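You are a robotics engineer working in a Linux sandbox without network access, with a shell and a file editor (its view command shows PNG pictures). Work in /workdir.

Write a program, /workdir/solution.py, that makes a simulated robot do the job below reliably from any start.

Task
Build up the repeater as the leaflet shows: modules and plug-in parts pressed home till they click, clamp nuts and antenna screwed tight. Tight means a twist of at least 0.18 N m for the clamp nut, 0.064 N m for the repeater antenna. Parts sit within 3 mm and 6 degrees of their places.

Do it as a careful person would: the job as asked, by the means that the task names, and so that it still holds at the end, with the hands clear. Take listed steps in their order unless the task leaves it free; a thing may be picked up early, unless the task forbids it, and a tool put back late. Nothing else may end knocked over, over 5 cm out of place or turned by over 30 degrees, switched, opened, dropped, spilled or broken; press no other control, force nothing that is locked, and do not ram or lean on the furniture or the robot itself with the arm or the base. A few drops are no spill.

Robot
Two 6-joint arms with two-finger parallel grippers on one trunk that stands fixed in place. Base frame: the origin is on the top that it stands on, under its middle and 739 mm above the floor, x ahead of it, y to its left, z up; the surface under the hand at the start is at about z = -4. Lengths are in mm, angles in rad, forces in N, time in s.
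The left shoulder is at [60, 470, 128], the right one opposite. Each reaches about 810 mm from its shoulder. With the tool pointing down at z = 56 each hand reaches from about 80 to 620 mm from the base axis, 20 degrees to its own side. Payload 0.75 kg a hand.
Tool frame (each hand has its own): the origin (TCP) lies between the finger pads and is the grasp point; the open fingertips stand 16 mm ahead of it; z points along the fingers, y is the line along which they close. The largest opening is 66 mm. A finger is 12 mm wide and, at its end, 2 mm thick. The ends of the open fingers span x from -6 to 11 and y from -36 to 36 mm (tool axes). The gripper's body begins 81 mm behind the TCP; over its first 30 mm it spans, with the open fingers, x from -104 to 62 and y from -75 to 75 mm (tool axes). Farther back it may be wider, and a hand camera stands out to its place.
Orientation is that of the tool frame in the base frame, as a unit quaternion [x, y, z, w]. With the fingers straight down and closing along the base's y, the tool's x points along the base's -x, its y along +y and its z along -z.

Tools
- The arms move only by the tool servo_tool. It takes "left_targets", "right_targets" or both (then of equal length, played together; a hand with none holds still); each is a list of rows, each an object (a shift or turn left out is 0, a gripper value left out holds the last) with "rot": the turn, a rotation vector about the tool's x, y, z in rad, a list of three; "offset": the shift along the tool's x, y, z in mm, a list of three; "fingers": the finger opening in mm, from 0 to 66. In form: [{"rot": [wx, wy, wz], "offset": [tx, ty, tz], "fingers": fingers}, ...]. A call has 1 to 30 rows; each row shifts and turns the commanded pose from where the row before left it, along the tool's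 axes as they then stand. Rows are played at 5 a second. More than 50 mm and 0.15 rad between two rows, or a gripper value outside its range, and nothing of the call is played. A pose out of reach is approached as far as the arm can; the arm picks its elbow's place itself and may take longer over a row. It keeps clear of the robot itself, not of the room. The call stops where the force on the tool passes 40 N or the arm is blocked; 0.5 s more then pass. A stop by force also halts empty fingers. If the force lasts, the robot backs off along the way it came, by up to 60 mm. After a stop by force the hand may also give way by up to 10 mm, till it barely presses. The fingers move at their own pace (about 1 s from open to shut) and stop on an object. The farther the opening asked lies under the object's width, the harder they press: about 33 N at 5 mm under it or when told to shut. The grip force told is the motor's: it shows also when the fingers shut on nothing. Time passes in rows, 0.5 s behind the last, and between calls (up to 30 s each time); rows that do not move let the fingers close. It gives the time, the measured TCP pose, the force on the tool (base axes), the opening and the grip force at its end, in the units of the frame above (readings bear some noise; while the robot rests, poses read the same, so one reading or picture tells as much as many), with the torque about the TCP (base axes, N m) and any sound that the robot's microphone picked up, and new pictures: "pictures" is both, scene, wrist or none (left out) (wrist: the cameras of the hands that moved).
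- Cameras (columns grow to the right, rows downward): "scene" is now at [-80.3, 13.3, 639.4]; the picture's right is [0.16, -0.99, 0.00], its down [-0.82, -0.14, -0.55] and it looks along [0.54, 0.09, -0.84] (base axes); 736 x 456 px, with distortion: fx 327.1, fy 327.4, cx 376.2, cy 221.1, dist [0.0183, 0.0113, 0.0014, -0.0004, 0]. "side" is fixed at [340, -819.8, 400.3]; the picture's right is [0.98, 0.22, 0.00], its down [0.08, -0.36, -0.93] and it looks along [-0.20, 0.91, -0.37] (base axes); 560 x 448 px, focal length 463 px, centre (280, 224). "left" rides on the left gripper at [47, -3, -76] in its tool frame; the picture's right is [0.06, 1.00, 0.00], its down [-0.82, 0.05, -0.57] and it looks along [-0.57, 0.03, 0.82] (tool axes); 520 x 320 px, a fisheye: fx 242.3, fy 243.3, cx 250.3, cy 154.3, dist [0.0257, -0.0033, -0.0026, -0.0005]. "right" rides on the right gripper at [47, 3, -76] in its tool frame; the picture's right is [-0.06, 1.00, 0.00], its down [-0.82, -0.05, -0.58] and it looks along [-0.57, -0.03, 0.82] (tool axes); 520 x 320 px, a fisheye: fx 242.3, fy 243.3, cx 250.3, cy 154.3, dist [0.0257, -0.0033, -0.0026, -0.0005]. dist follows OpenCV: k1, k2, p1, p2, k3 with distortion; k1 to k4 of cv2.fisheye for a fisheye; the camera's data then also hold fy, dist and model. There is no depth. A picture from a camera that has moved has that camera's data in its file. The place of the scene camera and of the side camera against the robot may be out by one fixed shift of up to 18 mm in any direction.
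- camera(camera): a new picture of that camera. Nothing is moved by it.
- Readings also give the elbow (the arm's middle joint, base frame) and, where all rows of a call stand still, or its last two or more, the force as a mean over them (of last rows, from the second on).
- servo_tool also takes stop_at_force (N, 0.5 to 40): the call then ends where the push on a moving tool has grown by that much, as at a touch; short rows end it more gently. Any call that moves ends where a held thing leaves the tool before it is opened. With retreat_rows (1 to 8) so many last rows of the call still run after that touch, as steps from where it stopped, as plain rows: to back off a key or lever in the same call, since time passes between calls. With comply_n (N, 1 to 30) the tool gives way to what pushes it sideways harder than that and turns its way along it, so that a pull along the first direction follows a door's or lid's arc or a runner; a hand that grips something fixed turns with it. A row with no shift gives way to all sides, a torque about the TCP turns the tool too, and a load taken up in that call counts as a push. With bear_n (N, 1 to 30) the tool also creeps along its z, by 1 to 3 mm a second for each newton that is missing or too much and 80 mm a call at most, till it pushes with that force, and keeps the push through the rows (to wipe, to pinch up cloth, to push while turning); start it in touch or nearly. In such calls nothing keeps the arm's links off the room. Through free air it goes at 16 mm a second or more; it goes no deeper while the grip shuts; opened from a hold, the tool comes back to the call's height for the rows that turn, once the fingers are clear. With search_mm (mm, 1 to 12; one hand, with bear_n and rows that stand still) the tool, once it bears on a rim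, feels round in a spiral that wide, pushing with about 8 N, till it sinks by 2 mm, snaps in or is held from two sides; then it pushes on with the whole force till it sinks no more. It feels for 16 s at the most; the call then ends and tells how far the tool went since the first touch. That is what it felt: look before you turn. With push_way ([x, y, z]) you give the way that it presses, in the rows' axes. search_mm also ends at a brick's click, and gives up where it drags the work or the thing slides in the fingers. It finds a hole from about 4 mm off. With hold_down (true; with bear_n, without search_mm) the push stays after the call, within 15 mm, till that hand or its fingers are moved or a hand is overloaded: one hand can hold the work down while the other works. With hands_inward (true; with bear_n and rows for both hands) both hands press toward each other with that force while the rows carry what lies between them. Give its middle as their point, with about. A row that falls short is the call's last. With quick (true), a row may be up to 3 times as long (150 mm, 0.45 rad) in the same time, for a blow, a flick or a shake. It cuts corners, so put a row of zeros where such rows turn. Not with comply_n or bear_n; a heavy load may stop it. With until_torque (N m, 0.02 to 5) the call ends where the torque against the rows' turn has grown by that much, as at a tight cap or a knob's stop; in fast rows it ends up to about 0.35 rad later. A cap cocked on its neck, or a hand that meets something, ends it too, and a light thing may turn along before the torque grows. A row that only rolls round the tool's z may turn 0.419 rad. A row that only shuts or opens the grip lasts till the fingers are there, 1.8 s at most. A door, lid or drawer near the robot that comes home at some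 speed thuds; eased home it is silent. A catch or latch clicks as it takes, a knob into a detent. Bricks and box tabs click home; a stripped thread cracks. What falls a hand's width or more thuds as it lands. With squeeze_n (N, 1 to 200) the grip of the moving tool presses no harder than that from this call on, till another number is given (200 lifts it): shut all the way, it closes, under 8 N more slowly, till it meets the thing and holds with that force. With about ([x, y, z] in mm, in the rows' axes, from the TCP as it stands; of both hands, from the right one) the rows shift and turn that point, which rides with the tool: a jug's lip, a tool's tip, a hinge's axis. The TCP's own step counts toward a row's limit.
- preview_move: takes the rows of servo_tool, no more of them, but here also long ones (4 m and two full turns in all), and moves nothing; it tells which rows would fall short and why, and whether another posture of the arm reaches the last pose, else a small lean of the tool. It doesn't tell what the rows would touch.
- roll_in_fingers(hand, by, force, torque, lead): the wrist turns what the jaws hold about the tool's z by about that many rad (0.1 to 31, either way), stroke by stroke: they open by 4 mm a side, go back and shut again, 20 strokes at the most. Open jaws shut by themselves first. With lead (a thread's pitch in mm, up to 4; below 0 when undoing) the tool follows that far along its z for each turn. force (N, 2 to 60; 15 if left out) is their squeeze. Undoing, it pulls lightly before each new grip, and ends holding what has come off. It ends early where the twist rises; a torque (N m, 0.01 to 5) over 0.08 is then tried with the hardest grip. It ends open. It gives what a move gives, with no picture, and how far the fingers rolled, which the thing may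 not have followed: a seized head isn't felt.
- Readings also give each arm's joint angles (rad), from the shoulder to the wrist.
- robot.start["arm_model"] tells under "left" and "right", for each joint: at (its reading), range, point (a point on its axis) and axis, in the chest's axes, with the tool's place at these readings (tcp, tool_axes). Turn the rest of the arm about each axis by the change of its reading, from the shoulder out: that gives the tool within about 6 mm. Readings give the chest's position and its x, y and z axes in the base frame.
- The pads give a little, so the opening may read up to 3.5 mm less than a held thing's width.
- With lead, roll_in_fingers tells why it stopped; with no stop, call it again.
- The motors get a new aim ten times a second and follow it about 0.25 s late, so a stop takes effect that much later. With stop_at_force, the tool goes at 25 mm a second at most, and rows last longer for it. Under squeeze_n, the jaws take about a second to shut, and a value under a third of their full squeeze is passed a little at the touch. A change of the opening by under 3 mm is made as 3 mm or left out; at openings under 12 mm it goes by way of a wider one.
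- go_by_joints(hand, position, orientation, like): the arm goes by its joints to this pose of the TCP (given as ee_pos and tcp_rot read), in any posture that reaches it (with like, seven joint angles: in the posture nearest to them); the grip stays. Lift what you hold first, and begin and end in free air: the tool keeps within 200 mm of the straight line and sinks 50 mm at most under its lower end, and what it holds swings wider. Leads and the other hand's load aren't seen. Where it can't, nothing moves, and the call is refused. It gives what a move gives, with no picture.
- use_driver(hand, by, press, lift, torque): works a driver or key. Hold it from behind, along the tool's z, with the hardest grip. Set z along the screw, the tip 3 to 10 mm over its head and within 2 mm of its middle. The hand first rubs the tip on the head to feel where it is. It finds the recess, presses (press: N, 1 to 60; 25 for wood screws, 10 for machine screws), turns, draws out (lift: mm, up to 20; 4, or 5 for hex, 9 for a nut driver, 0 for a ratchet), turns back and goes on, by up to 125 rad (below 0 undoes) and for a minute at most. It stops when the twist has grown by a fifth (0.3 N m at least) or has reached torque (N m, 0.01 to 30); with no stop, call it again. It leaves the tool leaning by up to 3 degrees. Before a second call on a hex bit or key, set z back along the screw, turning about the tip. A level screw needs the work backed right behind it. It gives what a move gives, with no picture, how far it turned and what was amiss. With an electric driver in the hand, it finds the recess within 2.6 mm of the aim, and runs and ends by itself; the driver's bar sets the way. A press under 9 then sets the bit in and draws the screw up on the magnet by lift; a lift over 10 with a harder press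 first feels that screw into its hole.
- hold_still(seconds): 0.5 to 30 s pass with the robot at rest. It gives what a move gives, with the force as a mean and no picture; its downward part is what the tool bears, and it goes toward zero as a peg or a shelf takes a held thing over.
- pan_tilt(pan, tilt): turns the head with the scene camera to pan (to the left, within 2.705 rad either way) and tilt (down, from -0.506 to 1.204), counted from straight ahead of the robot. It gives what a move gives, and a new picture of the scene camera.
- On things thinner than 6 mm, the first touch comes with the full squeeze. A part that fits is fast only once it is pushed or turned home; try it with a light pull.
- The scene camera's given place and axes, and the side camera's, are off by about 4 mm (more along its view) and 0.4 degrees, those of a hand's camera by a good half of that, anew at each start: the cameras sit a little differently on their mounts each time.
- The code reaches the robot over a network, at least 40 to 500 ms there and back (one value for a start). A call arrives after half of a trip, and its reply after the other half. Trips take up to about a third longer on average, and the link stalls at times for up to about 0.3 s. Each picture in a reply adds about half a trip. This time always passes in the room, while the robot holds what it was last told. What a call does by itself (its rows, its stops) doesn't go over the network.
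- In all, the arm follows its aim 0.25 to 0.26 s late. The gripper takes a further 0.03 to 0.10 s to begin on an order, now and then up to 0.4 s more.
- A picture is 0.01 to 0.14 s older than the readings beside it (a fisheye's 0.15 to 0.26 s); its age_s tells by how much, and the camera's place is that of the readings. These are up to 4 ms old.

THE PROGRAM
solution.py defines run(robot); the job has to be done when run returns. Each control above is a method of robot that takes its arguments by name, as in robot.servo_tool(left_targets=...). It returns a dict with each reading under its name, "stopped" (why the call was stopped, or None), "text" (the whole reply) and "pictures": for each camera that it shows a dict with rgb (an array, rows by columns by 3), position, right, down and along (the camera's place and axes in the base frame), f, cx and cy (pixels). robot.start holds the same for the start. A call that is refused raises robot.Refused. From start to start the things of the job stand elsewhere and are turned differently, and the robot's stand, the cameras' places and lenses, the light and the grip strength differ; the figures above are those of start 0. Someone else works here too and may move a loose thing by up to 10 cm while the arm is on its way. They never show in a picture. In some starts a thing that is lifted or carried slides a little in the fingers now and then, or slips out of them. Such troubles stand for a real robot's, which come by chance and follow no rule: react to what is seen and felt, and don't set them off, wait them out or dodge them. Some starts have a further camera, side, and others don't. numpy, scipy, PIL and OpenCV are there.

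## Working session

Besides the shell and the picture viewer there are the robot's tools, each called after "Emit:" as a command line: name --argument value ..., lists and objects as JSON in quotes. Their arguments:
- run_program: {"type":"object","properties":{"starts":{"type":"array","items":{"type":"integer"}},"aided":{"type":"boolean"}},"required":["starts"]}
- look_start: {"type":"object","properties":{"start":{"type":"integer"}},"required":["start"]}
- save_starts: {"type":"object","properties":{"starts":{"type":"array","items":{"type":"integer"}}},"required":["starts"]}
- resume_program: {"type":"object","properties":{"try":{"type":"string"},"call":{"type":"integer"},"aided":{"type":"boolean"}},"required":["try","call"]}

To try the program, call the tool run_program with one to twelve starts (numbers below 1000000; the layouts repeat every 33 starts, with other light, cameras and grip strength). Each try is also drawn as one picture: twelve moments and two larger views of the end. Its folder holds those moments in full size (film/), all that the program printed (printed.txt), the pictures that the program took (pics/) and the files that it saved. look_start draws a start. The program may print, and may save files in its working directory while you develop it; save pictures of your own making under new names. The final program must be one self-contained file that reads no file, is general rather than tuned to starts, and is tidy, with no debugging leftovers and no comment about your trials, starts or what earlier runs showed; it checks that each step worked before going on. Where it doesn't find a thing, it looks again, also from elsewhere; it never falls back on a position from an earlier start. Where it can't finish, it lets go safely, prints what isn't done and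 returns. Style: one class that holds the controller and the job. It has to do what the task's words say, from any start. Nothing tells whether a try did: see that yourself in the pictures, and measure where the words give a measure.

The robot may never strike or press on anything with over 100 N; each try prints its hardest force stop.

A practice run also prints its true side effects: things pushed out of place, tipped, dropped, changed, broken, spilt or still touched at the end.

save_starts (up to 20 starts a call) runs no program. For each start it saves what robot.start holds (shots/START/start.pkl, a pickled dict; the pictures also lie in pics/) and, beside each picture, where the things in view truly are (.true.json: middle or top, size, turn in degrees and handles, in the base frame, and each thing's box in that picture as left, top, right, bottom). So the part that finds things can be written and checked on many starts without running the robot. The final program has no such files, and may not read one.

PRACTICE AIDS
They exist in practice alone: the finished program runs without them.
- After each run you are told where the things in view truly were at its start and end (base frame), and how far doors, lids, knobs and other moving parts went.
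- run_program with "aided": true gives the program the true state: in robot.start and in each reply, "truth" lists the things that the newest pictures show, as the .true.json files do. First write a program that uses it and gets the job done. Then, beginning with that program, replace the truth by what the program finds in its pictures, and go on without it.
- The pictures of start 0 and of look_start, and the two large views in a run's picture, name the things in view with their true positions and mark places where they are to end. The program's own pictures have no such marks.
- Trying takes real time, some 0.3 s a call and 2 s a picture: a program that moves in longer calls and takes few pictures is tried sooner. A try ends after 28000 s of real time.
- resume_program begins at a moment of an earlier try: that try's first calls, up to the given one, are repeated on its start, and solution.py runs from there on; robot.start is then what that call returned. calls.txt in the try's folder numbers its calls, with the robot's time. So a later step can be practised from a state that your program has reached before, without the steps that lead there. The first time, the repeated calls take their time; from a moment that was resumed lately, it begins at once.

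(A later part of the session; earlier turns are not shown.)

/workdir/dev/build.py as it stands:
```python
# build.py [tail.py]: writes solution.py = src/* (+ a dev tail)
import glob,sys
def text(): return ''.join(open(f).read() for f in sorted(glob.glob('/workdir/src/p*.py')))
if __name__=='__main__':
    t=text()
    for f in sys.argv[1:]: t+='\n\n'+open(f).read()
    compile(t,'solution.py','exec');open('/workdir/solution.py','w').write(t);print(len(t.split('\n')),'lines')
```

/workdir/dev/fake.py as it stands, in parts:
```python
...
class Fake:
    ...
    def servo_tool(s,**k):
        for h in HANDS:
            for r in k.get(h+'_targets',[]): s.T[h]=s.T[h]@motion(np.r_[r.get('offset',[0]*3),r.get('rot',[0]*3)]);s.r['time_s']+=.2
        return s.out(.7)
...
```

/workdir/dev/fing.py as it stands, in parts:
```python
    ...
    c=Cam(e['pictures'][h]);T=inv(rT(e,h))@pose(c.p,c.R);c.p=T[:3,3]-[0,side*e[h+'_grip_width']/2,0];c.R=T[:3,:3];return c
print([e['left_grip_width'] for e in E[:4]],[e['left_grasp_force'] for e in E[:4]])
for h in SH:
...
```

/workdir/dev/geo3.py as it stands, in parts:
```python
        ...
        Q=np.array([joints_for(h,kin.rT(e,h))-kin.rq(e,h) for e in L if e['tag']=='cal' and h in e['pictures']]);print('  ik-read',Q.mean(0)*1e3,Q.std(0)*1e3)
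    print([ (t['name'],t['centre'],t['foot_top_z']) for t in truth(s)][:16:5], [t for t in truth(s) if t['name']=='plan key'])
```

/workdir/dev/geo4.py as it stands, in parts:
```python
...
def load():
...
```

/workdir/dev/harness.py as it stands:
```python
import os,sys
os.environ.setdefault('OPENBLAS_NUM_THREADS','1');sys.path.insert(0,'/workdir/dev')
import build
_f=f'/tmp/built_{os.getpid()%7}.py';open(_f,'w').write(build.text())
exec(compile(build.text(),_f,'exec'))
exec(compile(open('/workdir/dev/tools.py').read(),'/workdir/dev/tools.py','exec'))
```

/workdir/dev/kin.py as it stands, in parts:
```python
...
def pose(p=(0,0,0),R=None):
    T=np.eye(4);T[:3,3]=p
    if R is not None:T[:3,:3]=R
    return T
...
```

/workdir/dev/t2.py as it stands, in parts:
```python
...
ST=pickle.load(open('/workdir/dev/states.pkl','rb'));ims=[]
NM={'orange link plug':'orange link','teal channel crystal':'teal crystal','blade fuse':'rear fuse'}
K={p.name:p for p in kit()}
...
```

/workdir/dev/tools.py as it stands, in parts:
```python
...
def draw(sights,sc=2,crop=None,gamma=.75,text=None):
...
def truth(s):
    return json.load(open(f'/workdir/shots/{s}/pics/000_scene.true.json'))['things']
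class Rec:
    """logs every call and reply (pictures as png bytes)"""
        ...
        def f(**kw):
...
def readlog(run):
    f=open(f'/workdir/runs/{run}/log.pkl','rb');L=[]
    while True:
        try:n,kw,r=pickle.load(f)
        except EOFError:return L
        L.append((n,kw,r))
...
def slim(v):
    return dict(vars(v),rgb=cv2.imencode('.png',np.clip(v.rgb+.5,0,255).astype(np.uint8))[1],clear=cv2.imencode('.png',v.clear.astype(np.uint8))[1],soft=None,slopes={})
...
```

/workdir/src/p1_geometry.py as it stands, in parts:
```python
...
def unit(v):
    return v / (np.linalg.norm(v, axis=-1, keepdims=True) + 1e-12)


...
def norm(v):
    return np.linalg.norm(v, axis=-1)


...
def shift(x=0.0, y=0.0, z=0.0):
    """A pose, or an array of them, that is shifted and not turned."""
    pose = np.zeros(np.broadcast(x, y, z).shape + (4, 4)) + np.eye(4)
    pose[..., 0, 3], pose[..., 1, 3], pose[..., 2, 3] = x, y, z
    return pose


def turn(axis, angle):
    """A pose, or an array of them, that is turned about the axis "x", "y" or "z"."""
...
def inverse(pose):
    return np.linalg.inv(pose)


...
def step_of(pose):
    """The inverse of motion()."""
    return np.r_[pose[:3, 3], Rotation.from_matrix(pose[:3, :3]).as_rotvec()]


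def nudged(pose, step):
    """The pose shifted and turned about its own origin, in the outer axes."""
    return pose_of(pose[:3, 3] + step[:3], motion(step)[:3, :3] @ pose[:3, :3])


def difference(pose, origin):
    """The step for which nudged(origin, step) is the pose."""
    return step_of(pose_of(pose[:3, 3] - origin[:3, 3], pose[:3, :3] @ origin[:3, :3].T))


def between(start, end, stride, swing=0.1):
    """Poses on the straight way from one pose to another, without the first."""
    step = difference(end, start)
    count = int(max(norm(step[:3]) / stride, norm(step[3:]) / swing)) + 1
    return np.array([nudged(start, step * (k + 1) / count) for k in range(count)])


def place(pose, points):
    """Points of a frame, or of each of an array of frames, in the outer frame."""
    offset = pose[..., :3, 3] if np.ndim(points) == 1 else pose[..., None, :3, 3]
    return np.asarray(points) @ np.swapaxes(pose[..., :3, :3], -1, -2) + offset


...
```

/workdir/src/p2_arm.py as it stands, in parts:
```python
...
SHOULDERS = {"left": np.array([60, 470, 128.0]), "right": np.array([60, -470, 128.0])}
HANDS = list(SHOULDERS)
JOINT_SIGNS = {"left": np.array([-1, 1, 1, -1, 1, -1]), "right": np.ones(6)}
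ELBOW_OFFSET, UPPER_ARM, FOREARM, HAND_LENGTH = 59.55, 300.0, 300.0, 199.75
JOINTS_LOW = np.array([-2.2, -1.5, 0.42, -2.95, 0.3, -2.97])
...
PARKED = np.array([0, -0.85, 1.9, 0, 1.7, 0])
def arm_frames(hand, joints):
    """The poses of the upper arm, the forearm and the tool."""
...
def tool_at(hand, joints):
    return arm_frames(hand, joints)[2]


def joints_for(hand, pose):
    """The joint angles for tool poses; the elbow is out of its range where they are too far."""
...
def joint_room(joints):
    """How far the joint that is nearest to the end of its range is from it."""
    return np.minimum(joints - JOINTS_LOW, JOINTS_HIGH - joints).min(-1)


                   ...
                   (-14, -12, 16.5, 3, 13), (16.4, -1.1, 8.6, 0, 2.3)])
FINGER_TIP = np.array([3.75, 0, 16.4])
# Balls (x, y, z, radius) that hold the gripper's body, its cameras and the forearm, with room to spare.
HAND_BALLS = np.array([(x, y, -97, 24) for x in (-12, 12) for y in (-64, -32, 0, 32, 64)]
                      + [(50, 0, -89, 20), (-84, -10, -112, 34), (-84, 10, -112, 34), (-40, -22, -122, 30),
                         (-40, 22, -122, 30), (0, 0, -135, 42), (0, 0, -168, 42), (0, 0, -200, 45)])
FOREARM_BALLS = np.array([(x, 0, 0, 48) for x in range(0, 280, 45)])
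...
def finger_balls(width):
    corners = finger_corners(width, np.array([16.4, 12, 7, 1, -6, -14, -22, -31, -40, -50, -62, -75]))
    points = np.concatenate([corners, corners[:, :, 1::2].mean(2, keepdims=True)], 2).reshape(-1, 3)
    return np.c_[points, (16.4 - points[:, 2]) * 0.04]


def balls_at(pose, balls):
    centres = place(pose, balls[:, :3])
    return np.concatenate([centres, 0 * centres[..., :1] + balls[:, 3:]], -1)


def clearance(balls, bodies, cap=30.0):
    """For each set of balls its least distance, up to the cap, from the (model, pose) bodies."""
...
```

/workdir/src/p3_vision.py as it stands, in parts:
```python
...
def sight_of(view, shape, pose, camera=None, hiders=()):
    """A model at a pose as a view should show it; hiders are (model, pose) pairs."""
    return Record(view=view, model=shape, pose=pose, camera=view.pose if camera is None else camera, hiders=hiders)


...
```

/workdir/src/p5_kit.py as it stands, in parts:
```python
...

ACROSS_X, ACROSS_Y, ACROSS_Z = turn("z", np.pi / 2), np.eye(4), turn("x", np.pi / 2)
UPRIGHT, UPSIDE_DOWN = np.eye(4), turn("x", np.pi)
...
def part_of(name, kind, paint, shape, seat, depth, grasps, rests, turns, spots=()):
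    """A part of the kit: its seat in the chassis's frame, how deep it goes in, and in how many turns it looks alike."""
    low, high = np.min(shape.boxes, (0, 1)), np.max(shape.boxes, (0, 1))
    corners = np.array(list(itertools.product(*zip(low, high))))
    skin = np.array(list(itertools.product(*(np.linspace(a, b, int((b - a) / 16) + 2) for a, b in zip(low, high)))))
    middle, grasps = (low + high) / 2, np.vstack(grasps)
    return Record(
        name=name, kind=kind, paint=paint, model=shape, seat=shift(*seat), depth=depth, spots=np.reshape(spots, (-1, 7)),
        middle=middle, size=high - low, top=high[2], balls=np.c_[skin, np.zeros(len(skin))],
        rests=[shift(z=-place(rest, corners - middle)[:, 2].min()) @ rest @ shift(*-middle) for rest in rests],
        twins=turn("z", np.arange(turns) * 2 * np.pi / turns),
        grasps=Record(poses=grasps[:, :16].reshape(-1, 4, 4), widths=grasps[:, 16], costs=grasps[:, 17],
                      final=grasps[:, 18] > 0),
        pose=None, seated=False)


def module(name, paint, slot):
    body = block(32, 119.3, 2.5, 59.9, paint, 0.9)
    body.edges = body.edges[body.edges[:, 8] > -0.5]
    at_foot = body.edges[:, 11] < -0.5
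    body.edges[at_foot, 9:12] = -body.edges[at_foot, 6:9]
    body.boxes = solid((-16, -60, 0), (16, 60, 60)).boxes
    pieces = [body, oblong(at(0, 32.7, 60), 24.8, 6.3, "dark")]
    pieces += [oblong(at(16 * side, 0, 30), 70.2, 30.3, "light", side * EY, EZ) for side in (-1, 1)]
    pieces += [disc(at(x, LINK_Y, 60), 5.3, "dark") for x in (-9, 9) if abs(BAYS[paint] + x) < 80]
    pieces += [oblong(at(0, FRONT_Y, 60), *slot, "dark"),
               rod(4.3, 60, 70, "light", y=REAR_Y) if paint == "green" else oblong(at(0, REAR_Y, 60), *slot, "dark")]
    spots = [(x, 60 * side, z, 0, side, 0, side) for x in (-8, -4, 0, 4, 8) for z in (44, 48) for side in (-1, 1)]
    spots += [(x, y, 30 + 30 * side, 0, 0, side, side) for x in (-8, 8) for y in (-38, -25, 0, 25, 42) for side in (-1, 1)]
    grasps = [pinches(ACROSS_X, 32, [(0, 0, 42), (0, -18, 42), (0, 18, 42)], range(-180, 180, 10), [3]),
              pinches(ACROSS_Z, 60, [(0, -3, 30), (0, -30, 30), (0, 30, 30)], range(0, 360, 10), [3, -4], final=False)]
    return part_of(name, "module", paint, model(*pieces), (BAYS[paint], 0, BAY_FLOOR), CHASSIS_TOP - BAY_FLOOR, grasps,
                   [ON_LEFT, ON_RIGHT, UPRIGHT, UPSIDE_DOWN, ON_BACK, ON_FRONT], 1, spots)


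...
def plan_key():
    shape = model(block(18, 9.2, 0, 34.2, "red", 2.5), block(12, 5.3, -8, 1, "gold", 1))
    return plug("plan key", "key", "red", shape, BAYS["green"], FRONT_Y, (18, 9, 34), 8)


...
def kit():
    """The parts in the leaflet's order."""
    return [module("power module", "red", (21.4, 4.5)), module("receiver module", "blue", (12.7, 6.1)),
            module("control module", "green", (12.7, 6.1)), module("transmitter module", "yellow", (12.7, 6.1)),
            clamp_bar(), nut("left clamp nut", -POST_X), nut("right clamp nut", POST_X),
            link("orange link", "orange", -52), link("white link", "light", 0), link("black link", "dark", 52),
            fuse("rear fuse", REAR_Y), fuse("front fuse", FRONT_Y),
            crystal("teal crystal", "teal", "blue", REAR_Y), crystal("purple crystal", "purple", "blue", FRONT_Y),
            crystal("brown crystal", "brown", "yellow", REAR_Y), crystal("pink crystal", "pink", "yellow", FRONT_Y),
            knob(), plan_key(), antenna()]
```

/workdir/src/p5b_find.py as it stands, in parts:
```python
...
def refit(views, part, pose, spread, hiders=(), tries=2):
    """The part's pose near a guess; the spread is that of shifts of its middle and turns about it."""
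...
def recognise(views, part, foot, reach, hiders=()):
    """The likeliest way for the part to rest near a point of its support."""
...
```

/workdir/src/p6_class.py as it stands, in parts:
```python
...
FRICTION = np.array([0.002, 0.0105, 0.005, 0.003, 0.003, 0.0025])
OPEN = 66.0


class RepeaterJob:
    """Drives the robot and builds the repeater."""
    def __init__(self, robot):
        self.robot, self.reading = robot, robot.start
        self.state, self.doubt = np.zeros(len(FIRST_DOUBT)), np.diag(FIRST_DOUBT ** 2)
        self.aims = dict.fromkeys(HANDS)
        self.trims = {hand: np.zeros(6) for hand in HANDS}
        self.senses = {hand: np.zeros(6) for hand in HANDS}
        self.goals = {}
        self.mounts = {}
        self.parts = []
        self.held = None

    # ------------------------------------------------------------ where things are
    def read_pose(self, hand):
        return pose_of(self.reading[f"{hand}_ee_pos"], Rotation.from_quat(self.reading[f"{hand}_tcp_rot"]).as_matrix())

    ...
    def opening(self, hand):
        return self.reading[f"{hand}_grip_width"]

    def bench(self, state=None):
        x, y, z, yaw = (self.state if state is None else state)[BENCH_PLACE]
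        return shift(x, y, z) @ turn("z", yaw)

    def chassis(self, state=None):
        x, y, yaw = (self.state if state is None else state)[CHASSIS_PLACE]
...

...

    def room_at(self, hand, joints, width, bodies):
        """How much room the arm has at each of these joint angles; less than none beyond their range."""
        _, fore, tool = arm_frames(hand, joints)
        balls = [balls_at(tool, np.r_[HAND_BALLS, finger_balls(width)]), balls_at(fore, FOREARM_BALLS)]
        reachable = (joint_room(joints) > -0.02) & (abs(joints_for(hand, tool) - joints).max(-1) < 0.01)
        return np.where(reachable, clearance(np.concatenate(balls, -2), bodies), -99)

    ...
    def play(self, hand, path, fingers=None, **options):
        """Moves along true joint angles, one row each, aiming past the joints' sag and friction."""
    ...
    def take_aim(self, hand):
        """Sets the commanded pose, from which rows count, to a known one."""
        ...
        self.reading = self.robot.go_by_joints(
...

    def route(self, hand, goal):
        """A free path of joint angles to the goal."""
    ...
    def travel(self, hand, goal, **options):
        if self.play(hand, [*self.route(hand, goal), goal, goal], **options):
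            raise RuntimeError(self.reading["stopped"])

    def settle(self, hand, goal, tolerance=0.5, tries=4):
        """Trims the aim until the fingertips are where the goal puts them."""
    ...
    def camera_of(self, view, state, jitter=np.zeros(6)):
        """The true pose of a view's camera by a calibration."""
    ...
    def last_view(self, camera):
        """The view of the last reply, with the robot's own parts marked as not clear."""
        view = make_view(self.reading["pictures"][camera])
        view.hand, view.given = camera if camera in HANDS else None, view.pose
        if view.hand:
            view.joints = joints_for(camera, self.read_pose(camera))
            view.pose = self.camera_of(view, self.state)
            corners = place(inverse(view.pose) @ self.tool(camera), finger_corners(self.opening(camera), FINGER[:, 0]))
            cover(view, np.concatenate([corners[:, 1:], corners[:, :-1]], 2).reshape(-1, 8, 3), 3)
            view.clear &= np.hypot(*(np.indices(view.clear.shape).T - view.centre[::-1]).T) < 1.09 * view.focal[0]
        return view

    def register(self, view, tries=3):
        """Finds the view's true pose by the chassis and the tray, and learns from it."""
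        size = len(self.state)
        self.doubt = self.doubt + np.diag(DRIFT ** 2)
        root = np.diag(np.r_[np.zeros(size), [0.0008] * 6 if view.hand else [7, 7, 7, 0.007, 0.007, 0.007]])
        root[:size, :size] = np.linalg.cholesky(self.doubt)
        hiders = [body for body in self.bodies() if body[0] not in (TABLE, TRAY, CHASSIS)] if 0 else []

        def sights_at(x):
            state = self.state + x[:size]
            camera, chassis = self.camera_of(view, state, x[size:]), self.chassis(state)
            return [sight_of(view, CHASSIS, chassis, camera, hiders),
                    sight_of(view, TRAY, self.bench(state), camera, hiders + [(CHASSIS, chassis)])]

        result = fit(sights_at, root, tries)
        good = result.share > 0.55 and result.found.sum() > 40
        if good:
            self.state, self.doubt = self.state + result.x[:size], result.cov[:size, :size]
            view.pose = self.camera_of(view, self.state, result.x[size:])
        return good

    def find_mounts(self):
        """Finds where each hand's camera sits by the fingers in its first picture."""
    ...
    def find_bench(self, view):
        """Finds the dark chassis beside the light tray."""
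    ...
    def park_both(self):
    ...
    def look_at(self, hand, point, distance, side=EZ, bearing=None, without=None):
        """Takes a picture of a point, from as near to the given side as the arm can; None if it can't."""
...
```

```bash
cd /workdir && python - <<'E'
p='src/p5_kit.py';t=open(p).read()
t=t.replace('''    middle, grasps = (low + high) / 2, np.vstack(grasps)
''','''    middle, grasps = (low + high) / 2, np.vstack([rows[fits_hand(shape, rows)] for rows in grasps])
''')
t=t.replace('''ACROSS_X, ACROSS_Y''','''def fits_hand(shape, rows):
    """Which grasps keep the hand off the part, and the fingertips too when it stands off."""
    poses, body = rows[:, :16].reshape(-1, 4, 4), [(shape, np.eye(4))]
    return ((clearance(balls_at(poses, HAND_BALLS), body) > 8)
            & (clearance(balls_at(poses, finger_balls(rows[0, 16] + 4)), body) > 1)
            & (clearance(balls_at(poses @ shift(z=-STANDOFF), finger_balls(0)), body) > 6))


STANDOFF = 48.0
ACROSS_X, ACROSS_Y''',1)
t=t.replace('[(0, -3, 30), (0, -30, 30), (0, 30, 30)]','[(0, -4, 30), (0, -30, 30), (0, 34, 30)]')
open(p,'w').write(t)
p='src/p6_class.py';t=open(p).read()
t=t.replace('''        hiders = [body for body in self.bodies() if body[0] not in (TABLE, TRAY, CHASSIS)] if 0 else []
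''','''        hiders = self.hiders()
''')
t=t.replace('''    def room_at(self''','''    def hiders(self, without=None):
        """The parts, as (model, pose) pairs, that may hide other things from a camera."""
        return [(part.model, part.pose) for part in self.parts if part.pose is not None and part is not without]

    def room_at(self''')
t=t.replace('''        reachable = (joint_room''','''        if self.held:
            balls.append(balls_at(tool @ self.grip, self.held.balls))
        reachable = (joint_room''')
t=t.replace('''        self.parts = []
        self.held = None
''','''        self.parts = kit()
        self.held = self.grip = self.busy = None
''')
t=t.replace('''        if self.play(hand, [*self.route(hand, goal), goal, goal], **options):
            raise RuntimeError(self.reading["stopped"])
''','''        """Takes a hand to these joint angles, after the other one has made room."""
        if self.busy not in (None, hand):
            self.travel(self.busy, PARKED, fingers=OPEN)
        self.busy = hand
        if self.play(hand, [*self.route(hand, goal), goal, goal], **options):
            raise RuntimeError(self.reading["stopped"])

    def glide(self, hand, pose, stride=12, rests=0, **options):
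        """Moves the tool straight to a pose, by the stride in each row."""
        path = joints_for(hand, between(tool_at(hand, self.goals[hand]), pose, stride))
        if joint_room(path).min() < -0.1:
            raise RuntimeError("out of reach")
        return self.play(hand, [*path] + [path[-1]] * rests, **options)

    def fingers(self, hand, width, **options):
        self.reading = self.robot.servo_tool(**{f"{hand}_targets": [{"fingers": float(width)}, {}]}, **options)
''')
t=t.replace('''            view.pose = self.camera_of(view, self.state)
            corners''','''            view.pose = self.camera_of(view, self.state)
            if self.held:
                self.held.pose = self.tool(camera) @ self.grip
            corners''')
open(p,'w').write(t)
E
cat > src/p7_plan.py <<'E'

    # ------------------------------------------------------------ planning

    def grasp_costs(self, part, poses, usable, gape):
        """By pose, hand and grasp: how awkward it is to hold the part there; infinite where it can't be."""
        grasps, bodies = part.grasps, self.bodies(part)
        costs = np.full((len(poses), len(HANDS), len(usable)), np.inf)
        pairs = np.argwhere(usable & (poses[:, 2, :3] @ grasps.poses[:, :3, 2].T < -0.3))
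        for batch in np.array_split(pairs, len(pairs) // 1500 + 1):
            for side, hand in enumerate(HANDS):
                tools = poses[batch[:, 0]] @ grasps.poses[batch[:, 1]]
                joints = joints_for(hand, np.array([tools, tools @ shift(z=-STANDOFF), shift(z=part.depth + 25) @ tools]))
                slack = np.where(abs(joints - joints[0]).max((0, 2)) < 0.7, joint_room(joints).min(0), -1)
                some = np.flatnonzero(slack > 0)
                _, fore, tool = arm_frames(hand, joints[:2, some])
                room = clearance(np.concatenate([balls_at(tool, HAND_BALLS), balls_at(fore, FOREARM_BALLS)], 2), bodies).min(0)
                some, room = some[room > 3], room[room > 3]
                widths, gaps = grasps.widths[batch[some, 1]], np.zeros(len(some))
                for width in np.unique(widths):
                    balls = np.vstack([finger_balls(min(width + gape, OPEN))] + [
                        finger_balls(min(width + gape, OPEN))[::3] - (0, 0, back, 0) for back in (20, STANDOFF)])
                    gaps[widths == width] = clearance(balls_at(tools[some[widths == width]], balls), bodies, 4.0)
                cost = (0.06 * np.maximum(15 - room, 0) + 0.25 * (4 - gaps) + 4 * np.maximum(0.25 - slack[some], 0)
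                        + 1.0 * (1 + tools[some, 2, 2]))
                costs[batch[some, 0], side, batch[some, 1]] = np.where(gaps > 0.3, cost, np.inf)
        return costs

    def free_spots(self, part, count):
        """Places on the table, well apart, where the part can be set down."""
        x, y = np.meshgrid(np.arange(-360, 481, 20), np.arange(-260, 141, 20))
        feet = place(self.bench(), np.c_[x.ravel(), y.ravel(), 0 * x.ravel()])
        balls = np.c_[feet + 5 * EZ, np.full(len(feet), norm(part.size[[0, 2]]) / 2)]
        room = clearance(balls[:, None], self.bodies(part)[1:], 70.0)
        reach = np.array([abs(norm(feet - shoulder) - 440) for shoulder in SHOULDERS.values()])
        merit = np.where(room > 18, room - 0.2 * reach.min(0) - 0.05 * reach.max(0), -np.inf)
        spots = []
        while len(spots) < count and np.isfinite(merit.max()):
            spots.append(feet[merit.argmax()])
            merit[norm(feet - spots[-1]) < 75] = -np.inf
        return spots

    def plan(self, part):
        """The first move of the easiest way to the part's seat: a hand, a grasp and where to set it down, if at all."""
        grasps = part.grasps
        starts, seats = part.pose @ part.twins, self.chassis() @ part.seat @ part.twins
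        first = self.grasp_costs(part, starts, np.ones(len(grasps.costs), bool), PICK_GAPE)
        last = self.grasp_costs(part, shift(z=part.proud) @ seats, grasps.final, SEAT_GAPE)
        take, seat = first.min(0) + grasps.costs, last.min(0) + grasps.views
        onward, stops = seat, None
        for breadth in (30, 150):
            if (take + onward).min() < 5 + REGRASP * (breadth > 30) * 2:
                break
            usable = np.zeros(len(grasps.costs), bool)
            for costs in (*take, *(seat + grasps.costs)):
                ranked = np.argsort(costs)[:np.isfinite(costs).sum()]
                usable[ranked[:breadth // 2]] = usable[ranked[::len(ranked) // breadth + 1]] = True
            usable[grasps.costs == 0] |= breadth > 30
            stops = np.array([shift(*spot) @ turn("z", yaw * DEG) @ rest for spot in self.free_spots(part, 14)
                              for yaw in range(0, 360, 30) for rest in part.rests]).reshape(-1, 4, 4)
            stops = stops[clearance(balls_at(stops, part.balls), self.bodies(part)[1:]) > 15]
            middle = self.grasp_costs(part, stops, usable, PICK_GAPE)
            for _ in range(3):
                via = middle + (middle + grasps.costs + onward).min((1, 2), keepdims=True) + REGRASP
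                onward = np.minimum(seat, via.min(0, initial=np.inf))
        total = take + onward
        if not np.isfinite(total.min()):
            raise RuntimeError("no grasp leads to its place")
        side, grasp = np.unravel_index(total.argmin(), total.shape)
        part.pose = starts[first[:, side, grasp].argmin()]
        direct = onward[side, grasp] == seat[side, grasp]
        return Record(hand=HANDS[side], index=grasp, grasp=grasps.poses[grasp], width=grasps.widths[grasp], cost=total.min(),
                      twin=part.twins[last[:, side, grasp].argmin()],
                      stop=None if direct else stops[via[:, side, grasp].argmin()])
E
cat > src/p8_handle.py <<'E'

    # ------------------------------------------------------------ handling

    def inspect(self, part, foot, reach):
        """Looks closely at a part that should rest near a point, and finds how it lies."""
        point, views, side = foot + part.size.min() / 2 * EZ, [], EZ
        hands = sorted(HANDS, key=lambda hand: norm(foot - SHOULDERS[hand]) - 60 * (hand == self.busy))
        for _ in range(4):
            view = next(filter(None, (self.look_at(hand, point, 125 + part.size.max() / 2, side, without=part)
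                                      for hand in hands)), None)
            if view is None:
                break
            views.append(view)
            result = recognise(views, part, foot, reach, self.hiders(part) + [(CHASSIS, self.chassis())])
            if result.share < 0.5:
                break
            part.pose = result.pose
            if result.sure:
                return True
            point = place(part.pose, part.middle)
            corners = np.array(list(itertools.product((-1, 1), (-1.3, 1.3), (-1, 1)))) @ part.pose[:3, :3].T
            toward = unit(SHOULDERS[view.hand] - point) - sum(unit(v.pose[:3, 3] - point) for v in views[1:])
            side = max(corners[corners[:, 2] > 0], key=lambda corner: corner[:2] @ toward[:2])
        return False

    def check_grip(self, hand, view, slip=1.0):
        """Finds how the held part sits in the fingers."""
        part, tool = self.held, self.tool(hand)
        view.pose = self.camera_of(view, self.state)
        spread = np.kron(np.eye(2), tool[:3, :3]) * [2.5 * slip, 0.6, 2.5 * slip, 0.015, 0.06 * slip, 0.015]
        result = refit([view], part, tool @ self.grip, spread)
        if result.share > 0.4:
            part.pose, self.grip = result.pose, inverse(tool) @ result.pose
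        return result.share > 0.4

    def pick(self, part, move):
        hand = move.hand
        self.travel(hand, joints_for(hand, part.pose @ move.grasp @ shift(z=-STANDOFF)), fingers=OPEN, pictures="wrist")
        view = self.last_view(hand)
        result = refit([view], part, part.pose, RESTING * 1.5, self.hiders(part) + [(CHASSIS, self.chassis())])
        if result.share < 0.5:
            raise RuntimeError("it is not where it was")
        part.pose = result.pose
        goal = part.pose @ move.grasp
        self.glide(hand, goal @ shift(z=-STANDOFF + 8), 3, fingers=min(move.width + PICK_GAPE, OPEN))
        self.settle(hand, self.goals[hand], 1.5, 2)
        self.glide(hand, goal, 8)
        self.settle(hand, self.goals[hand], 2.0, 1)
        self.fingers(hand, 0)
        if abs(self.opening(hand) - move.width + 1) > 4:
            raise RuntimeError("the fingers did not close on it")
        self.held, self.grip = part, inverse(self.tool(hand)) @ part.pose
        self.grip[1, 3] -= place(self.grip, move.grasp[:3, 3])[1]
        self.glide(hand, shift(z=part.depth + 25) @ goal, 8, 2, pictures="wrist")
        self.check_grip(hand, self.last_view(hand))

    def let_go(self, hand, width):
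        part, self.held = self.held, None
        part.pose = self.tool(hand) @ self.grip
        self.fingers(hand, min(width, OPEN))

    def put(self, part, move):
        hand = move.hand
        self.travel(hand, joints_for(hand, shift(z=25) @ move.stop @ inverse(self.grip)), pictures="wrist")
        self.check_grip(hand, self.last_view(hand))
        goal = move.stop @ inverse(self.grip)
        self.glide(hand, shift(z=7) @ goal, 6)
        self.settle(hand, self.goals[hand], 1.5, 2)
        self.glide(hand, shift(z=-1.5) @ goal, 3)
        self.let_go(hand, move.width + PICK_GAPE)
        part.pose = move.stop
        self.glide(hand, goal @ shift(z=-STANDOFF), 8)
E
python - <<'E'
p='/workdir/src/p5_kit.py';t=open(p).read()
t=t.replace('''final=grasps[:, 18] > 0),''','''final=grasps[:, 18] > 0, views=0.04 * np.maximum(abs(slant - 34) - 16, 0)),''')
t=t.replace('''    return Record(
        name=name, kind''','''    slant = np.arccos(unit(place(grasps[:, :16].reshape(-1, 4, 4), HAND_CAMERA))[:, 2]) / DEG
    return Record(
        proud=2.0, name=name, kind''')
open(p,'w').write(t)
p='/workdir/src/p2_arm.py';t=open(p).read()
t=t.replace('''FINGER_TIP = np''','''HAND_CAMERA = np.array([47, 0, -76])
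FINGER_TIP = np''').replace('JOINT_SIGNS = {"left": np.array([-1, 1, 1, -1, 1, -1]), "right": np.ones(6)}\n','')
open(p,'w').write(t)
p='/workdir/src/p6_class.py';t=open(p).read()
t=t.replace('OPEN = 66.0\n','OPEN, PICK_GAPE, SEAT_GAPE = 66.0, 12.0, 3.0\nREGRASP = 4.0\n')
open(p,'w').write(t)
E
cat > dev/t3.py <<'E'
# planner on truth layouts
from harness import *
NM={'orange link plug':'orange link','white link plug':'white link','black link plug':'black link'}
def setup(s):
    st=pickle.load(open(f'/workdir/shots/{s}/start.pkl','rb'));j=RepeaterJob(Record(start=st));j.find_mounts();j.find_bench(j.last_view('scene'))
    fu=['rear fuse','front fuse'];K={p.name:p for p in j.parts}
    for t in truth(s):
        n=t['name'];n=fu.pop() if n=='blade fuse' else n.replace(' plug','').replace('channel ','');p=K[n]
        rest=p.rests[0] if p.kind!='module' or t['tilt']>45 else p.rests[2]
        z=j.state[26]+(12 if p.kind=='bar' else 18 if t['foot_top_z'][0]>j.state[26]+8 else 0)
        p.pose=shift(*t['centre'][:2],z)@turn('z',t['yaw']*DEG)@rest
    K['plan key'].pose=j.bench()@shift(389.7,-70,18);K['antenna'].pose=j.bench()@shift(390,89.5,6)
    return j
if __name__=='__main__':
  for s in map(int,sys.argv[1:]):
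    j=setup(s)
    for p in j.parts:
        if p.pose is None:continue
        o=f'{s} {p.name[:12]:12}'
        for k in range(4):
            t=time.time()
            try:m=j.plan(p)
            except RuntimeError as e:o+=' '+str(e);break
            end=j.chassis()@p.seat@m.twin if m.stop is None else m.stop
            tl=lambda T:np.degrees(np.arccos(-T[2,2]))*np.sign(T[2,0]+1e-6)
            o+=f' | {m.hand[0]} w{m.width:.0f} c{m.cost:.1f} g{p.grasps.costs[m.index]:.1f} {tl(p.pose@m.grasp):.0f}>{tl(end@m.grasp):.0f} {time.time()-t:.1f}s';p.pose=end
            if m.stop is None:break
        print(o)
E
python dev/t3.py 9 0
```

```text
9 power module | l w60 c5.5 g0.0 20>-70 0.3s | l w32 c0.6 g0.0 50>-40 0.0s
9 receiver mod | l w32 c0.0 g0.0 0>0 0.0s
9 control modu | l w60 c5.4 g0.0 40>-50 0.3s | l w32 c0.8 g0.0 60>-30 0.0s
9 transmitter  | l w60 c5.5 g0.0 20>-70 0.4s | l w32 c0.8 g0.0 60>-30 0.0s
9 clamp bar    | l w16 c0.0 g0.0 -10>-10 0.0s
9 orange link  | r w44 c6.1 g0.6 15>15 0.3s | l w44 c1.3 g0.6 -23>67 0.0s
9 white link   | r w44 c1.8 g0.6 -30>60 0.0s
9 black link   | r w44 c1.8 g0.6 -30>60 0.0s
9 rear fuse    | r w26 c8.5 g0.6 8>8 0.2s | l w26 c1.9 g0.6 -45>45 0.0s
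9 front fuse   | r w26 c7.7 g0.6 0>0 1.0s | l w26 c3.0 g0.9 -52>38 0.0s
9 teal crystal | r w20 c6.4 g0.6 0>0 0.3s | r w20 c1.6 g0.6 -38>52 0.0s
9 purple cryst | r w20 c2.1 g0.9 -45>45 0.0s
9 brown crysta | r w32 c7.7 g0.9 30>30 0.2s | r w20 c1.6 g0.6 -38>52 0.0s
9 pink crystal | r w20 c4.1 g0.9 30>-60 0.0s
9 squelch knob | r w20 c0.0 g0.0 -7>-7 0.1s
9 plan key     | r w18 c0.0 g0.0 -7>-7 0.0s
9 antenna      | r w12 c0.1 g0.0 0>0 0.0s
0 power module | l w60 c6.2 g0.0 20>-70 0.1s | l w32 c0.8 g0.0 40>-50 0.0s
0 receiver mod | l w60 c5.4 g0.0 -40>50 0.2s | l w32 c0.8 g0.0 60>-30 0.0s
0 control modu | l w60 c6.5 g0.0 20>-70 0.2s | l w32 c1.0 g0.0 50>-40 0.0s
0 transmitter  | l w60 c5.4 g0.0 40>-50 0.4s | l w32 c0.8 g0.0 60>-30 0.0s
0 clamp bar    | l w16 c0.0 g0.0 0>0 0.0s
0 orange link  | l w44 c1.5 g0.6 -38>52 0.0s
0 white link   | l w44 c7.8 g0.6 -23>-23 0.2s | l w44 c1.8 g0.6 -30>60 0.0s
0 black link   | r w44 c2.9 g0.6 -52>38 0.0s
0 rear fuse    | r w28 c9.0 g0.9 15>15 0.1s | l w26 c2.1 g0.6 -45>45 0.0s
0 front fuse   | l w26 c7.3 g0.6 0>0 0.8s | l w26 c2.4 g0.6 -45>45 0.0s
0 teal crystal | r w20 c6.7 g0.3 0>0 0.3s | l w20 c1.8 g0.6 -45>45 0.0s
0 purple cryst | r w20 c9.1 g1.3 23>23 0.2s | l w20 c2.3 g0.6 -38>52 0.0s
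0 brown crysta | l w32 c7.0 g0.9 -15>-15 0.2s | r w20 c1.6 g0.6 -38>52 0.0s
0 pink crystal | r w20 c2.7 g0.6 -45>45 0.0s
0 squelch knob | l w20 c0.0 g0.0 0>0 0.1s
0 plan key     | r w9 c0.6 g0.3 -30>-30 0.0s
0 antenna      | r w12 c0.1 g0.0 0>0 0.0s
```

```bash
cd /workdir && sed -i 's/shift(z=part.depth + 25)/shift(z=part.lift)/' src/p7_plan.py src/p8_handle.py && sed -i 's/        proud=2.0, name=name/        proud=2.0, lift=75.0 if kind == "module" else 40.0, name=name/' src/p5_kit.py && cat >> src/p8_handle.py <<'E'

    def find_seat(self, part, hand):
        """The held part's seat, as the last picture shows it from where the hand is reckoned to be."""
        view = self.last_view(hand)
        self.register(view)
        seat = self.camera_of(view, self.state) @ inverse(view.pose) @ self.chassis() @ part.seat
        self.check_grip(hand, view, 0.5)
        hosts = [host for host in self.parts[:4] if host.seated and part.kind in PLUGS
                 and abs(host.seat[0, 3] - part.seat[0, 3]) < 30]
        if hosts:
            spread = [0.8, 0.8, 0.4, 0.003, 0.003, 0.006]
            found = [refit([view], host, seat @ inverse(part.seat) @ host.seat, spread, self.hiders(host)).pose
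                     @ inverse(host.seat) @ part.seat for host in hosts]
            seat = nudged(seat, np.mean([difference(pose, seat) for pose in found], 0))
        return seat

    def miss(self, hand, seat):
        """Where the held part is, from its seat."""
        return step_of(inverse(seat) @ self.tool(hand) @ self.grip)

    def insert(self, part, move):
        hand = move.hand
        self.grip = self.grip @ inverse(move.twin)
        seat = self.chassis() @ part.seat
        self.travel(hand, joints_for(hand, shift(z=part.lift) @ seat @ inverse(self.grip)), pictures="wrist")
        seat = self.find_seat(part, hand)
        self.glide(hand, shift(z=part.depth + 7) @ seat @ inverse(self.grip), 8, 2, pictures="wrist")
        seat = self.find_seat(part, hand)
        self.glide(hand, shift(z=part.depth + 4) @ seat @ inverse(self.grip), 2)
        self.settle(hand, self.goals[hand], 0.7, 4)
        return seat
E
sed -i 's/^REGRASP = 4.0/REGRASP = 4.0\nPLUGS = ("link", "fuse", "crystal", "knob", "key")/' src/p6_class.py
cat > dev/spy.py <<'E'
# ---- dev instrumentation
exec(open('/workdir/dev/tools.py').read())
SPY=Record(job=None,n=0,f=None,ctx='')
def say(*a): SPY.job.robot.say(*a)
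def keep(tag,**k):
    if SPY.f is None:SPY.f=open('spy.pkl','wb');os.makedirs('ov',exist_ok=True)
    pickle.dump((tag,SPY.job.robot.n,k),SPY.f);SPY.f.flush()
def overlay(tag,sights):
    os.makedirs('ov',exist_ok=True);cv2.imwrite(f'ov/{SPY.job.robot.n:04d}_{tag.replace(" ","_")}.jpg',draw(sights,2,text=f'#{SPY.job.robot.n} {tag}'),[1,80])
def _wrap():
    global refit,recognise,fit
    r0,c0,f0=refit,recognise,fit;depth=[0]
    def fit(*a,**k):
        r=f0(*a,**k);SPY.fit=r;SPY.sights=a[0];return r
    def refit(views,part,pose,spread,hiders=(),tries=2):
        r=r0(views,part,pose,spread,hiders,tries)
        if not depth[0]:
            who=sys._getframe(1).f_code.co_name
            say(f'  {who} {part.name} share {r.share:.2f}/{r.sought.sum():.0f}',step_of(inverse(pose@shift(*part.middle))@r.pose@shift(*part.middle))*U)
            overlay(f'{who}_{part.name[:8]}',[sight_of(views[-1],part.model,r.pose,hiders=hiders)]);keep(who,view=slim(views[-1]),name=part.name,pose=pose,out=r.pose,spread=spread,parts=[(p.pose,p.seated) for p in SPY.job.parts],state=SPY.job.state)
        return r
    def recognise(views,part,foot,reach,hiders=()):
        depth[0]+=1
        try:r=c0(views,part,foot,reach,hiders)
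        finally:depth[0]-=1
        if sys._getframe(1).f_code.co_name=='inspect':
            say(f'  recognise {part.name} share {r.share:.2f}',r.sure,place(r.pose,part.middle)-foot,r.pose[2,:3]);overlay('rec_'+part.name[:8],[sight_of(views[-1],part.model,r.pose,hiders=hiders)])
            keep('rec',views=[slim(v) for v in views],name=part.name,foot=foot,reach=reach,out=r.pose,parts=[(p.pose,p.seated) for p in SPY.job.parts],state=SPY.job.state)
        return r
    J=RepeaterJob;g0=J.register
    def register(s,view,*a,**k):
        x=s.state.copy();p=view.pose;ok=g0(s,view,*a,**k);r=SPY.fit
        say('  register',ok,r.shares,r.sought.round(),difference(view.pose,p)*U,s.state[28:]*[1,1,57.3]);return ok
    J.register=register
    p0=J.plan
    def plan(s,part,*a,**k):
        t=time.process_time();m=p0(s,part,*a,**k);tl=lambda T:np.degrees(np.arccos(-T[2,2]))*np.sign(T[2,0]+1e-6);end=s.chassis()@part.seat@m.twin if m.stop is None else m.stop
        say(f'PLAN {part.name} {m.hand} w{m.width:.0f} c{m.cost:.1f} g{part.grasps.costs[m.index]:.1f} {tl(part.pose@m.grasp):.0f}>{tl(end@m.grasp):.0f}','seat' if m.stop is None else place(inverse(s.bench()),m.stop[:3,3]),f'{time.process_time()-t:.1f}s');return m
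    J.plan=plan
    f1=J.fingers
    def fingers(s,hand,w,**k):
        T=s.tool(hand);f1(s,hand,w,**k);say(f'  fingers {w:.0f} ->',s.opening(hand),s.reading[hand+'_grasp_force'],'tool-goal',difference(T,tool_at(hand,s.goals[hand]))*U,'moved',difference(s.tool(hand),T)[:3])
    J.fingers=fingers
_wrap()
def by_truth(j,tr):
    fu=['rear fuse','front fuse'];K={p.name:p for p in j.parts}
    for t in tr:
        n=t['name'];n=fu.pop() if n=='blade fuse' else n.replace(' plug','').replace('channel ','');p=K[n]
        rest=p.rests[0] if p.kind!='module' or t['tilt']>45 else p.rests[2]
        p.level=(12 if p.kind=='bar' else 18 if t['foot_top_z'][0]>j.state[26]+8 else 0)
        p.pose=shift(*t['centre'][:2],j.state[26]+p.level)@turn('z',t['yaw']*DEG)@rest
    K['plan key'].pose=j.bench()@shift(389.7,-70,18);K['antenna'].pose=j.bench()@shift(390,89.5,6)
def true_of(j,p):
    w=p.name.split()
    return [(t['centre'],t['yaw'],t['tilt'],t['foot_top_z']) for t in j.robot.truth or [] if w[-1] in t['name'] and (w[0] in t['name'] or w[-1]=='fuse')]
def F(j,h): return np.array(j.reading.get(h+'_mean force') or j.reading[h+'_contact_force'])
def snapshot(j):
    d={k:v for k,v in vars(j).items() if k not in('robot','reading','parts','held','views')};d['parts']=[{k:v for k,v in vars(p).items() if k in('pose','seated','level','seen','lean')} for p in j.parts]
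    d['held']=[p is j.held for p in j.parts];os.makedirs('snap',exist_ok=True);pickle.dump(d,open(f'snap/{j.robot.n}.pkl','wb'));say('SNAP')
def restore(j,path):
    d=pickle.load(open('/workdir/runs/'+path,'rb'))
    for p,q,h in zip(j.parts,d.pop('parts'),d.pop('held')):
        vars(p).update(q)
        if h:j.held=p
    vars(j).update(d)
E
cat > dev/x1.py <<'E'
def run(robot):
    tr=robot.start['truth'];robot=Rec(robot);j=SPY.job=RepeaterJob(robot)
    j.find_mounts();j.park_both()
    j.reading=robot.pan_tilt(pan=.1,tilt=1.1);v=j.last_view('scene');j.find_bench(v);by_truth(j,tr)
    for h,S in (('right',[(330,-130,0),(150,30,180)]),('left',[(-60,0,-90),(20,80,180),(60,-130,0)])):
        for x,y,b in S: j.look_at(h,place(j.bench(),at(x,y,10)),300,bearing=b*DEG)
    for p in j.parts[:4]:
        try:
            for k in range(3):
                foot=place(p.pose,p.middle);foot[2]=j.state[26]+p.level
                if k==0 and not j.inspect(p,foot,18):raise RuntimeError('not seen')
                m=j.plan(p);j.pick(p,m);say('true',true_of(j,p))
                if m.stop is None:break
                j.put(p,m)
            h=m.hand;seat=j.insert(p,m);say('hover',j.miss(h,seat)*U,F(j,h),true_of(j,p));snapshot(j)
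            for z in (p.depth-4,10,3,0,-3,-8,-15):
                j.glide(h,shift(z=z)@seat@inverse(j.grip),3,2);say('z',z,j.miss(h,seat)*U,F(j,h))
            j.glide(h,shift(z=0)@seat@inverse(j.grip),3,2,pictures='wrist');say('z0',j.miss(h,seat)*U,F(j,h),true_of(j,p));seat=j.find_seat(p,h);say('z0',j.miss(h,seat)*U)
            j.reading=robot.servo_tool(**{h+'_targets':[{}]*10},bear_n=25,push_way=(-j.tool(h)[2,:3]).tolist(),pictures='wrist');say('bear',j.miss(h,seat)*U,F(j,h),true_of(j,p))
            seat=j.find_seat(p,h);say('after',j.miss(h,seat)*U)
            j.aims[h]=j.read_pose(h);j.goals[h]=j.joints(h)
            j.let_go(h,m.width+8);p.pose=seat;p.seated=True
            j.glide(h,j.tool(h)@shift(z=-STANDOFF),8);say('back',(j.joints(h)-j.goals[h])*1e3);j.take_aim(h)
        except RuntimeError as e:
            say('FAIL',e);print('FAIL',p.name,e)
            if j.held:break
    if not j.held:j.travel(j.busy,PARKED)
E
python dev/build.py dev/spy.py dev/x1.py && python dev/fake.py 9 2>&1 | tail; tail -5 /tmp/fake/dbg.txt
```

```text
1310 lines
FAIL power module not seen
FAIL receiver module not seen
FAIL control module not seen
FAIL transmitter module not seen
cpu 5.085632085800171
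#19 77   recognise control module share 0.21 False [ 10.41 -11.93  25.51] [-0. -0. -1.]
#19 77 FAIL not seen
#20 81   register False [0. 0.] [0. 0.] [0. 0. 0. 0. 0. 0.] [10.04  5.8  -0.33]
#20 81   recognise transmitter module share 0.00 False [-0.59 13.03 30.2 ] [ 0. -0. -1.]
#20 81 FAIL not seen
```

Emit:
run_program --starts '[9,8]' --aided true

```text
start 9: the program ran to its end; ended at 362 s after 138 calls; force stops 0; side effects: none; picture: runs/008_start9/film.png
truly, at the start (base frame, mm): clamp bar middle [239.0, 106.0, 10.0], turned -94.0 degrees; power module middle [251.0, 333.0, 9.0], turned 61.0 degrees; receiver module middle [437.0, 247.0, 23.0], turned -98.0 degrees; control module middle [272.0, 496.0, 9.0], turned 28.0 degrees; transmitter module middle [474.0, 384.0, 9.0], turned 51.0 degrees; orange link plug middle [109.0, -328.0, -1.0], turned 127.0 degrees; white link plug middle [126.0, -117.0, -1.0], turned -65.0 degrees; black link plug middle [202.0, -104.0, -1.0], turned 68.0 degrees; purple channel crystal middle [213.0, -285.0, -2.0], turned 68.0 degrees; teal channel crystal middle [255.0, -409.0, -2.0], turned -47.0 degrees; pink channel crystal middle [539.0, -450.0, -2.0], turned -39.0 degrees; brown channel crystal middle [657.0, -238.0, -2.0], turned 51.0 degrees; blade fuse middle [573.0, -390.0, -3.0], turned -155.0 degrees; blade fuse middle [44.0, -97.0, -3.0], turned 174.0 degrees; plan key middle [281.0, -346.0, 24.0], turned -93.0 degrees; squelch knob middle [213.0, -236.0, 2.0], turned 55.0 degrees
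truly, at the end (base frame, mm): clamp bar middle [239.0, 106.0, 10.0], turned -94.0 degrees; power module middle [378.0, 107.0, 41.0], turned -93.0 degrees; receiver module middle [377.0, 55.0, 44.0], turned -93.0 degrees; control module middle [272.0, 496.0, 9.0], turned 28.0 degrees; transmitter module middle [371.0, -49.0, 41.0], turned -93.0 degrees; orange link plug middle [109.0, -328.0, -1.0], turned 127.0 degrees; white link plug middle [126.0, -117.0, -1.0], turned -65.0 degrees; black link plug middle [202.0, -104.0, -1.0], turned 68.0 degrees; purple channel crystal middle [213.0, -285.0, -2.0], turned 68.0 degrees; teal channel crystal middle [255.0, -409.0, -2.0], turned -47.0 degrees; pink channel crystal middle [539.0, -450.0, -2.0], turned -39.0 degrees; brown channel crystal middle [657.0, -238.0, -2.0], turned 51.0 degrees; blade fuse middle [573.0, -390.0, -3.0], turned -155.0 degrees; blade fuse middle [44.0, -97.0, -3.0], turned 174.0 degrees; plan key middle [281.0, -346.0, 24.0], turned -93.0 degrees; squelch knob middle [213.0, -236.0, 2.0], turned 55.0 degrees
FAIL control module not seen

start 8: the program ran to its end; ended at 246 s after 94 calls; force stops 1, the hardest at 40 N; side effects: none; picture: runs/008_start8/film.png
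truly, at the start (base frame, mm): clamp bar middle [220.0, 192.0, 12.0], turned -89.0 degrees; power module middle [405.0, 482.0, 25.0], turned -81.0 degrees; receiver module middle [76.0, 301.0, 11.0], turned 79.0 degrees; control module middle [277.0, 615.0, 11.0], turned -53.0 degrees; transmitter module middle [389.0, 355.0, 11.0], turned 99.0 degrees; orange link plug middle [572.0, -132.0, 1.0], turned 126.0 degrees; white link plug middle [448.0, -324.0, 1.0], turned 179.0 degrees; black link plug middle [109.0, -135.0, 1.0], turned -135.0 degrees; purple channel crystal middle [188.0, -240.0, 0.0], turned 149.0 degrees; teal channel crystal middle [98.0, 50.0, 0.0], turned 1.0 degrees; pink channel crystal middle [212.0, -78.0, 0.0], turned -114.0 degrees; brown channel crystal middle [136.0, -292.0, 0.0], turned -43.0 degrees; blade fuse middle [176.0, 24.0, -1.0], turned 6.0 degrees; blade fuse middle [450.0, 11.0, -1.0], turned 129.0 degrees; plan key middle [295.0, -271.0, 26.0], turned -86.0 degrees; squelch knob middle [238.0, -33.0, 4.0], turned -174.0 degrees
truly, at the end (base frame, mm): clamp bar middle [220.0, 192.0, 12.0], turned -89.0 degrees; power module middle [330.0, 203.0, 39.0], turned -85.0 degrees; receiver module middle [332.0, 150.0, 49.0], turned -85.0 degrees; control module middle [318.0, 548.0, 11.0], turned -48.0 degrees; transmitter module middle [389.0, 355.0, 11.0], turned 99.0 degrees; orange link plug middle [572.0, -132.0, 1.0], turned 126.0 degrees; white link plug middle [448.0, -324.0, 1.0], turned 179.0 degrees; black link plug middle [109.0, -135.0, 1.0], turned -135.0 degrees; purple channel crystal middle [188.0, -240.0, 0.0], turned 149.0 degrees; teal channel crystal middle [98.0, 50.0, 0.0], turned 1.0 degrees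; pink channel crystal middle [212.0, -78.0, 0.0], turned -114.0 degrees; brown channel crystal middle [136.0, -292.0, 0.0], turned -43.0 degrees; blade fuse middle [176.0, 24.0, -1.0], turned 6.0 degrees; blade fuse middle [450.0, 11.0, -1.0], turned 129.0 degrees; plan key middle [295.0, -271.0, 26.0], turned -86.0 degrees; squelch knob middle [238.0, -33.0, 4.0], turned -174.0 degrees
FAIL control module not seen
FAIL transmitter module no free way for the arm
```

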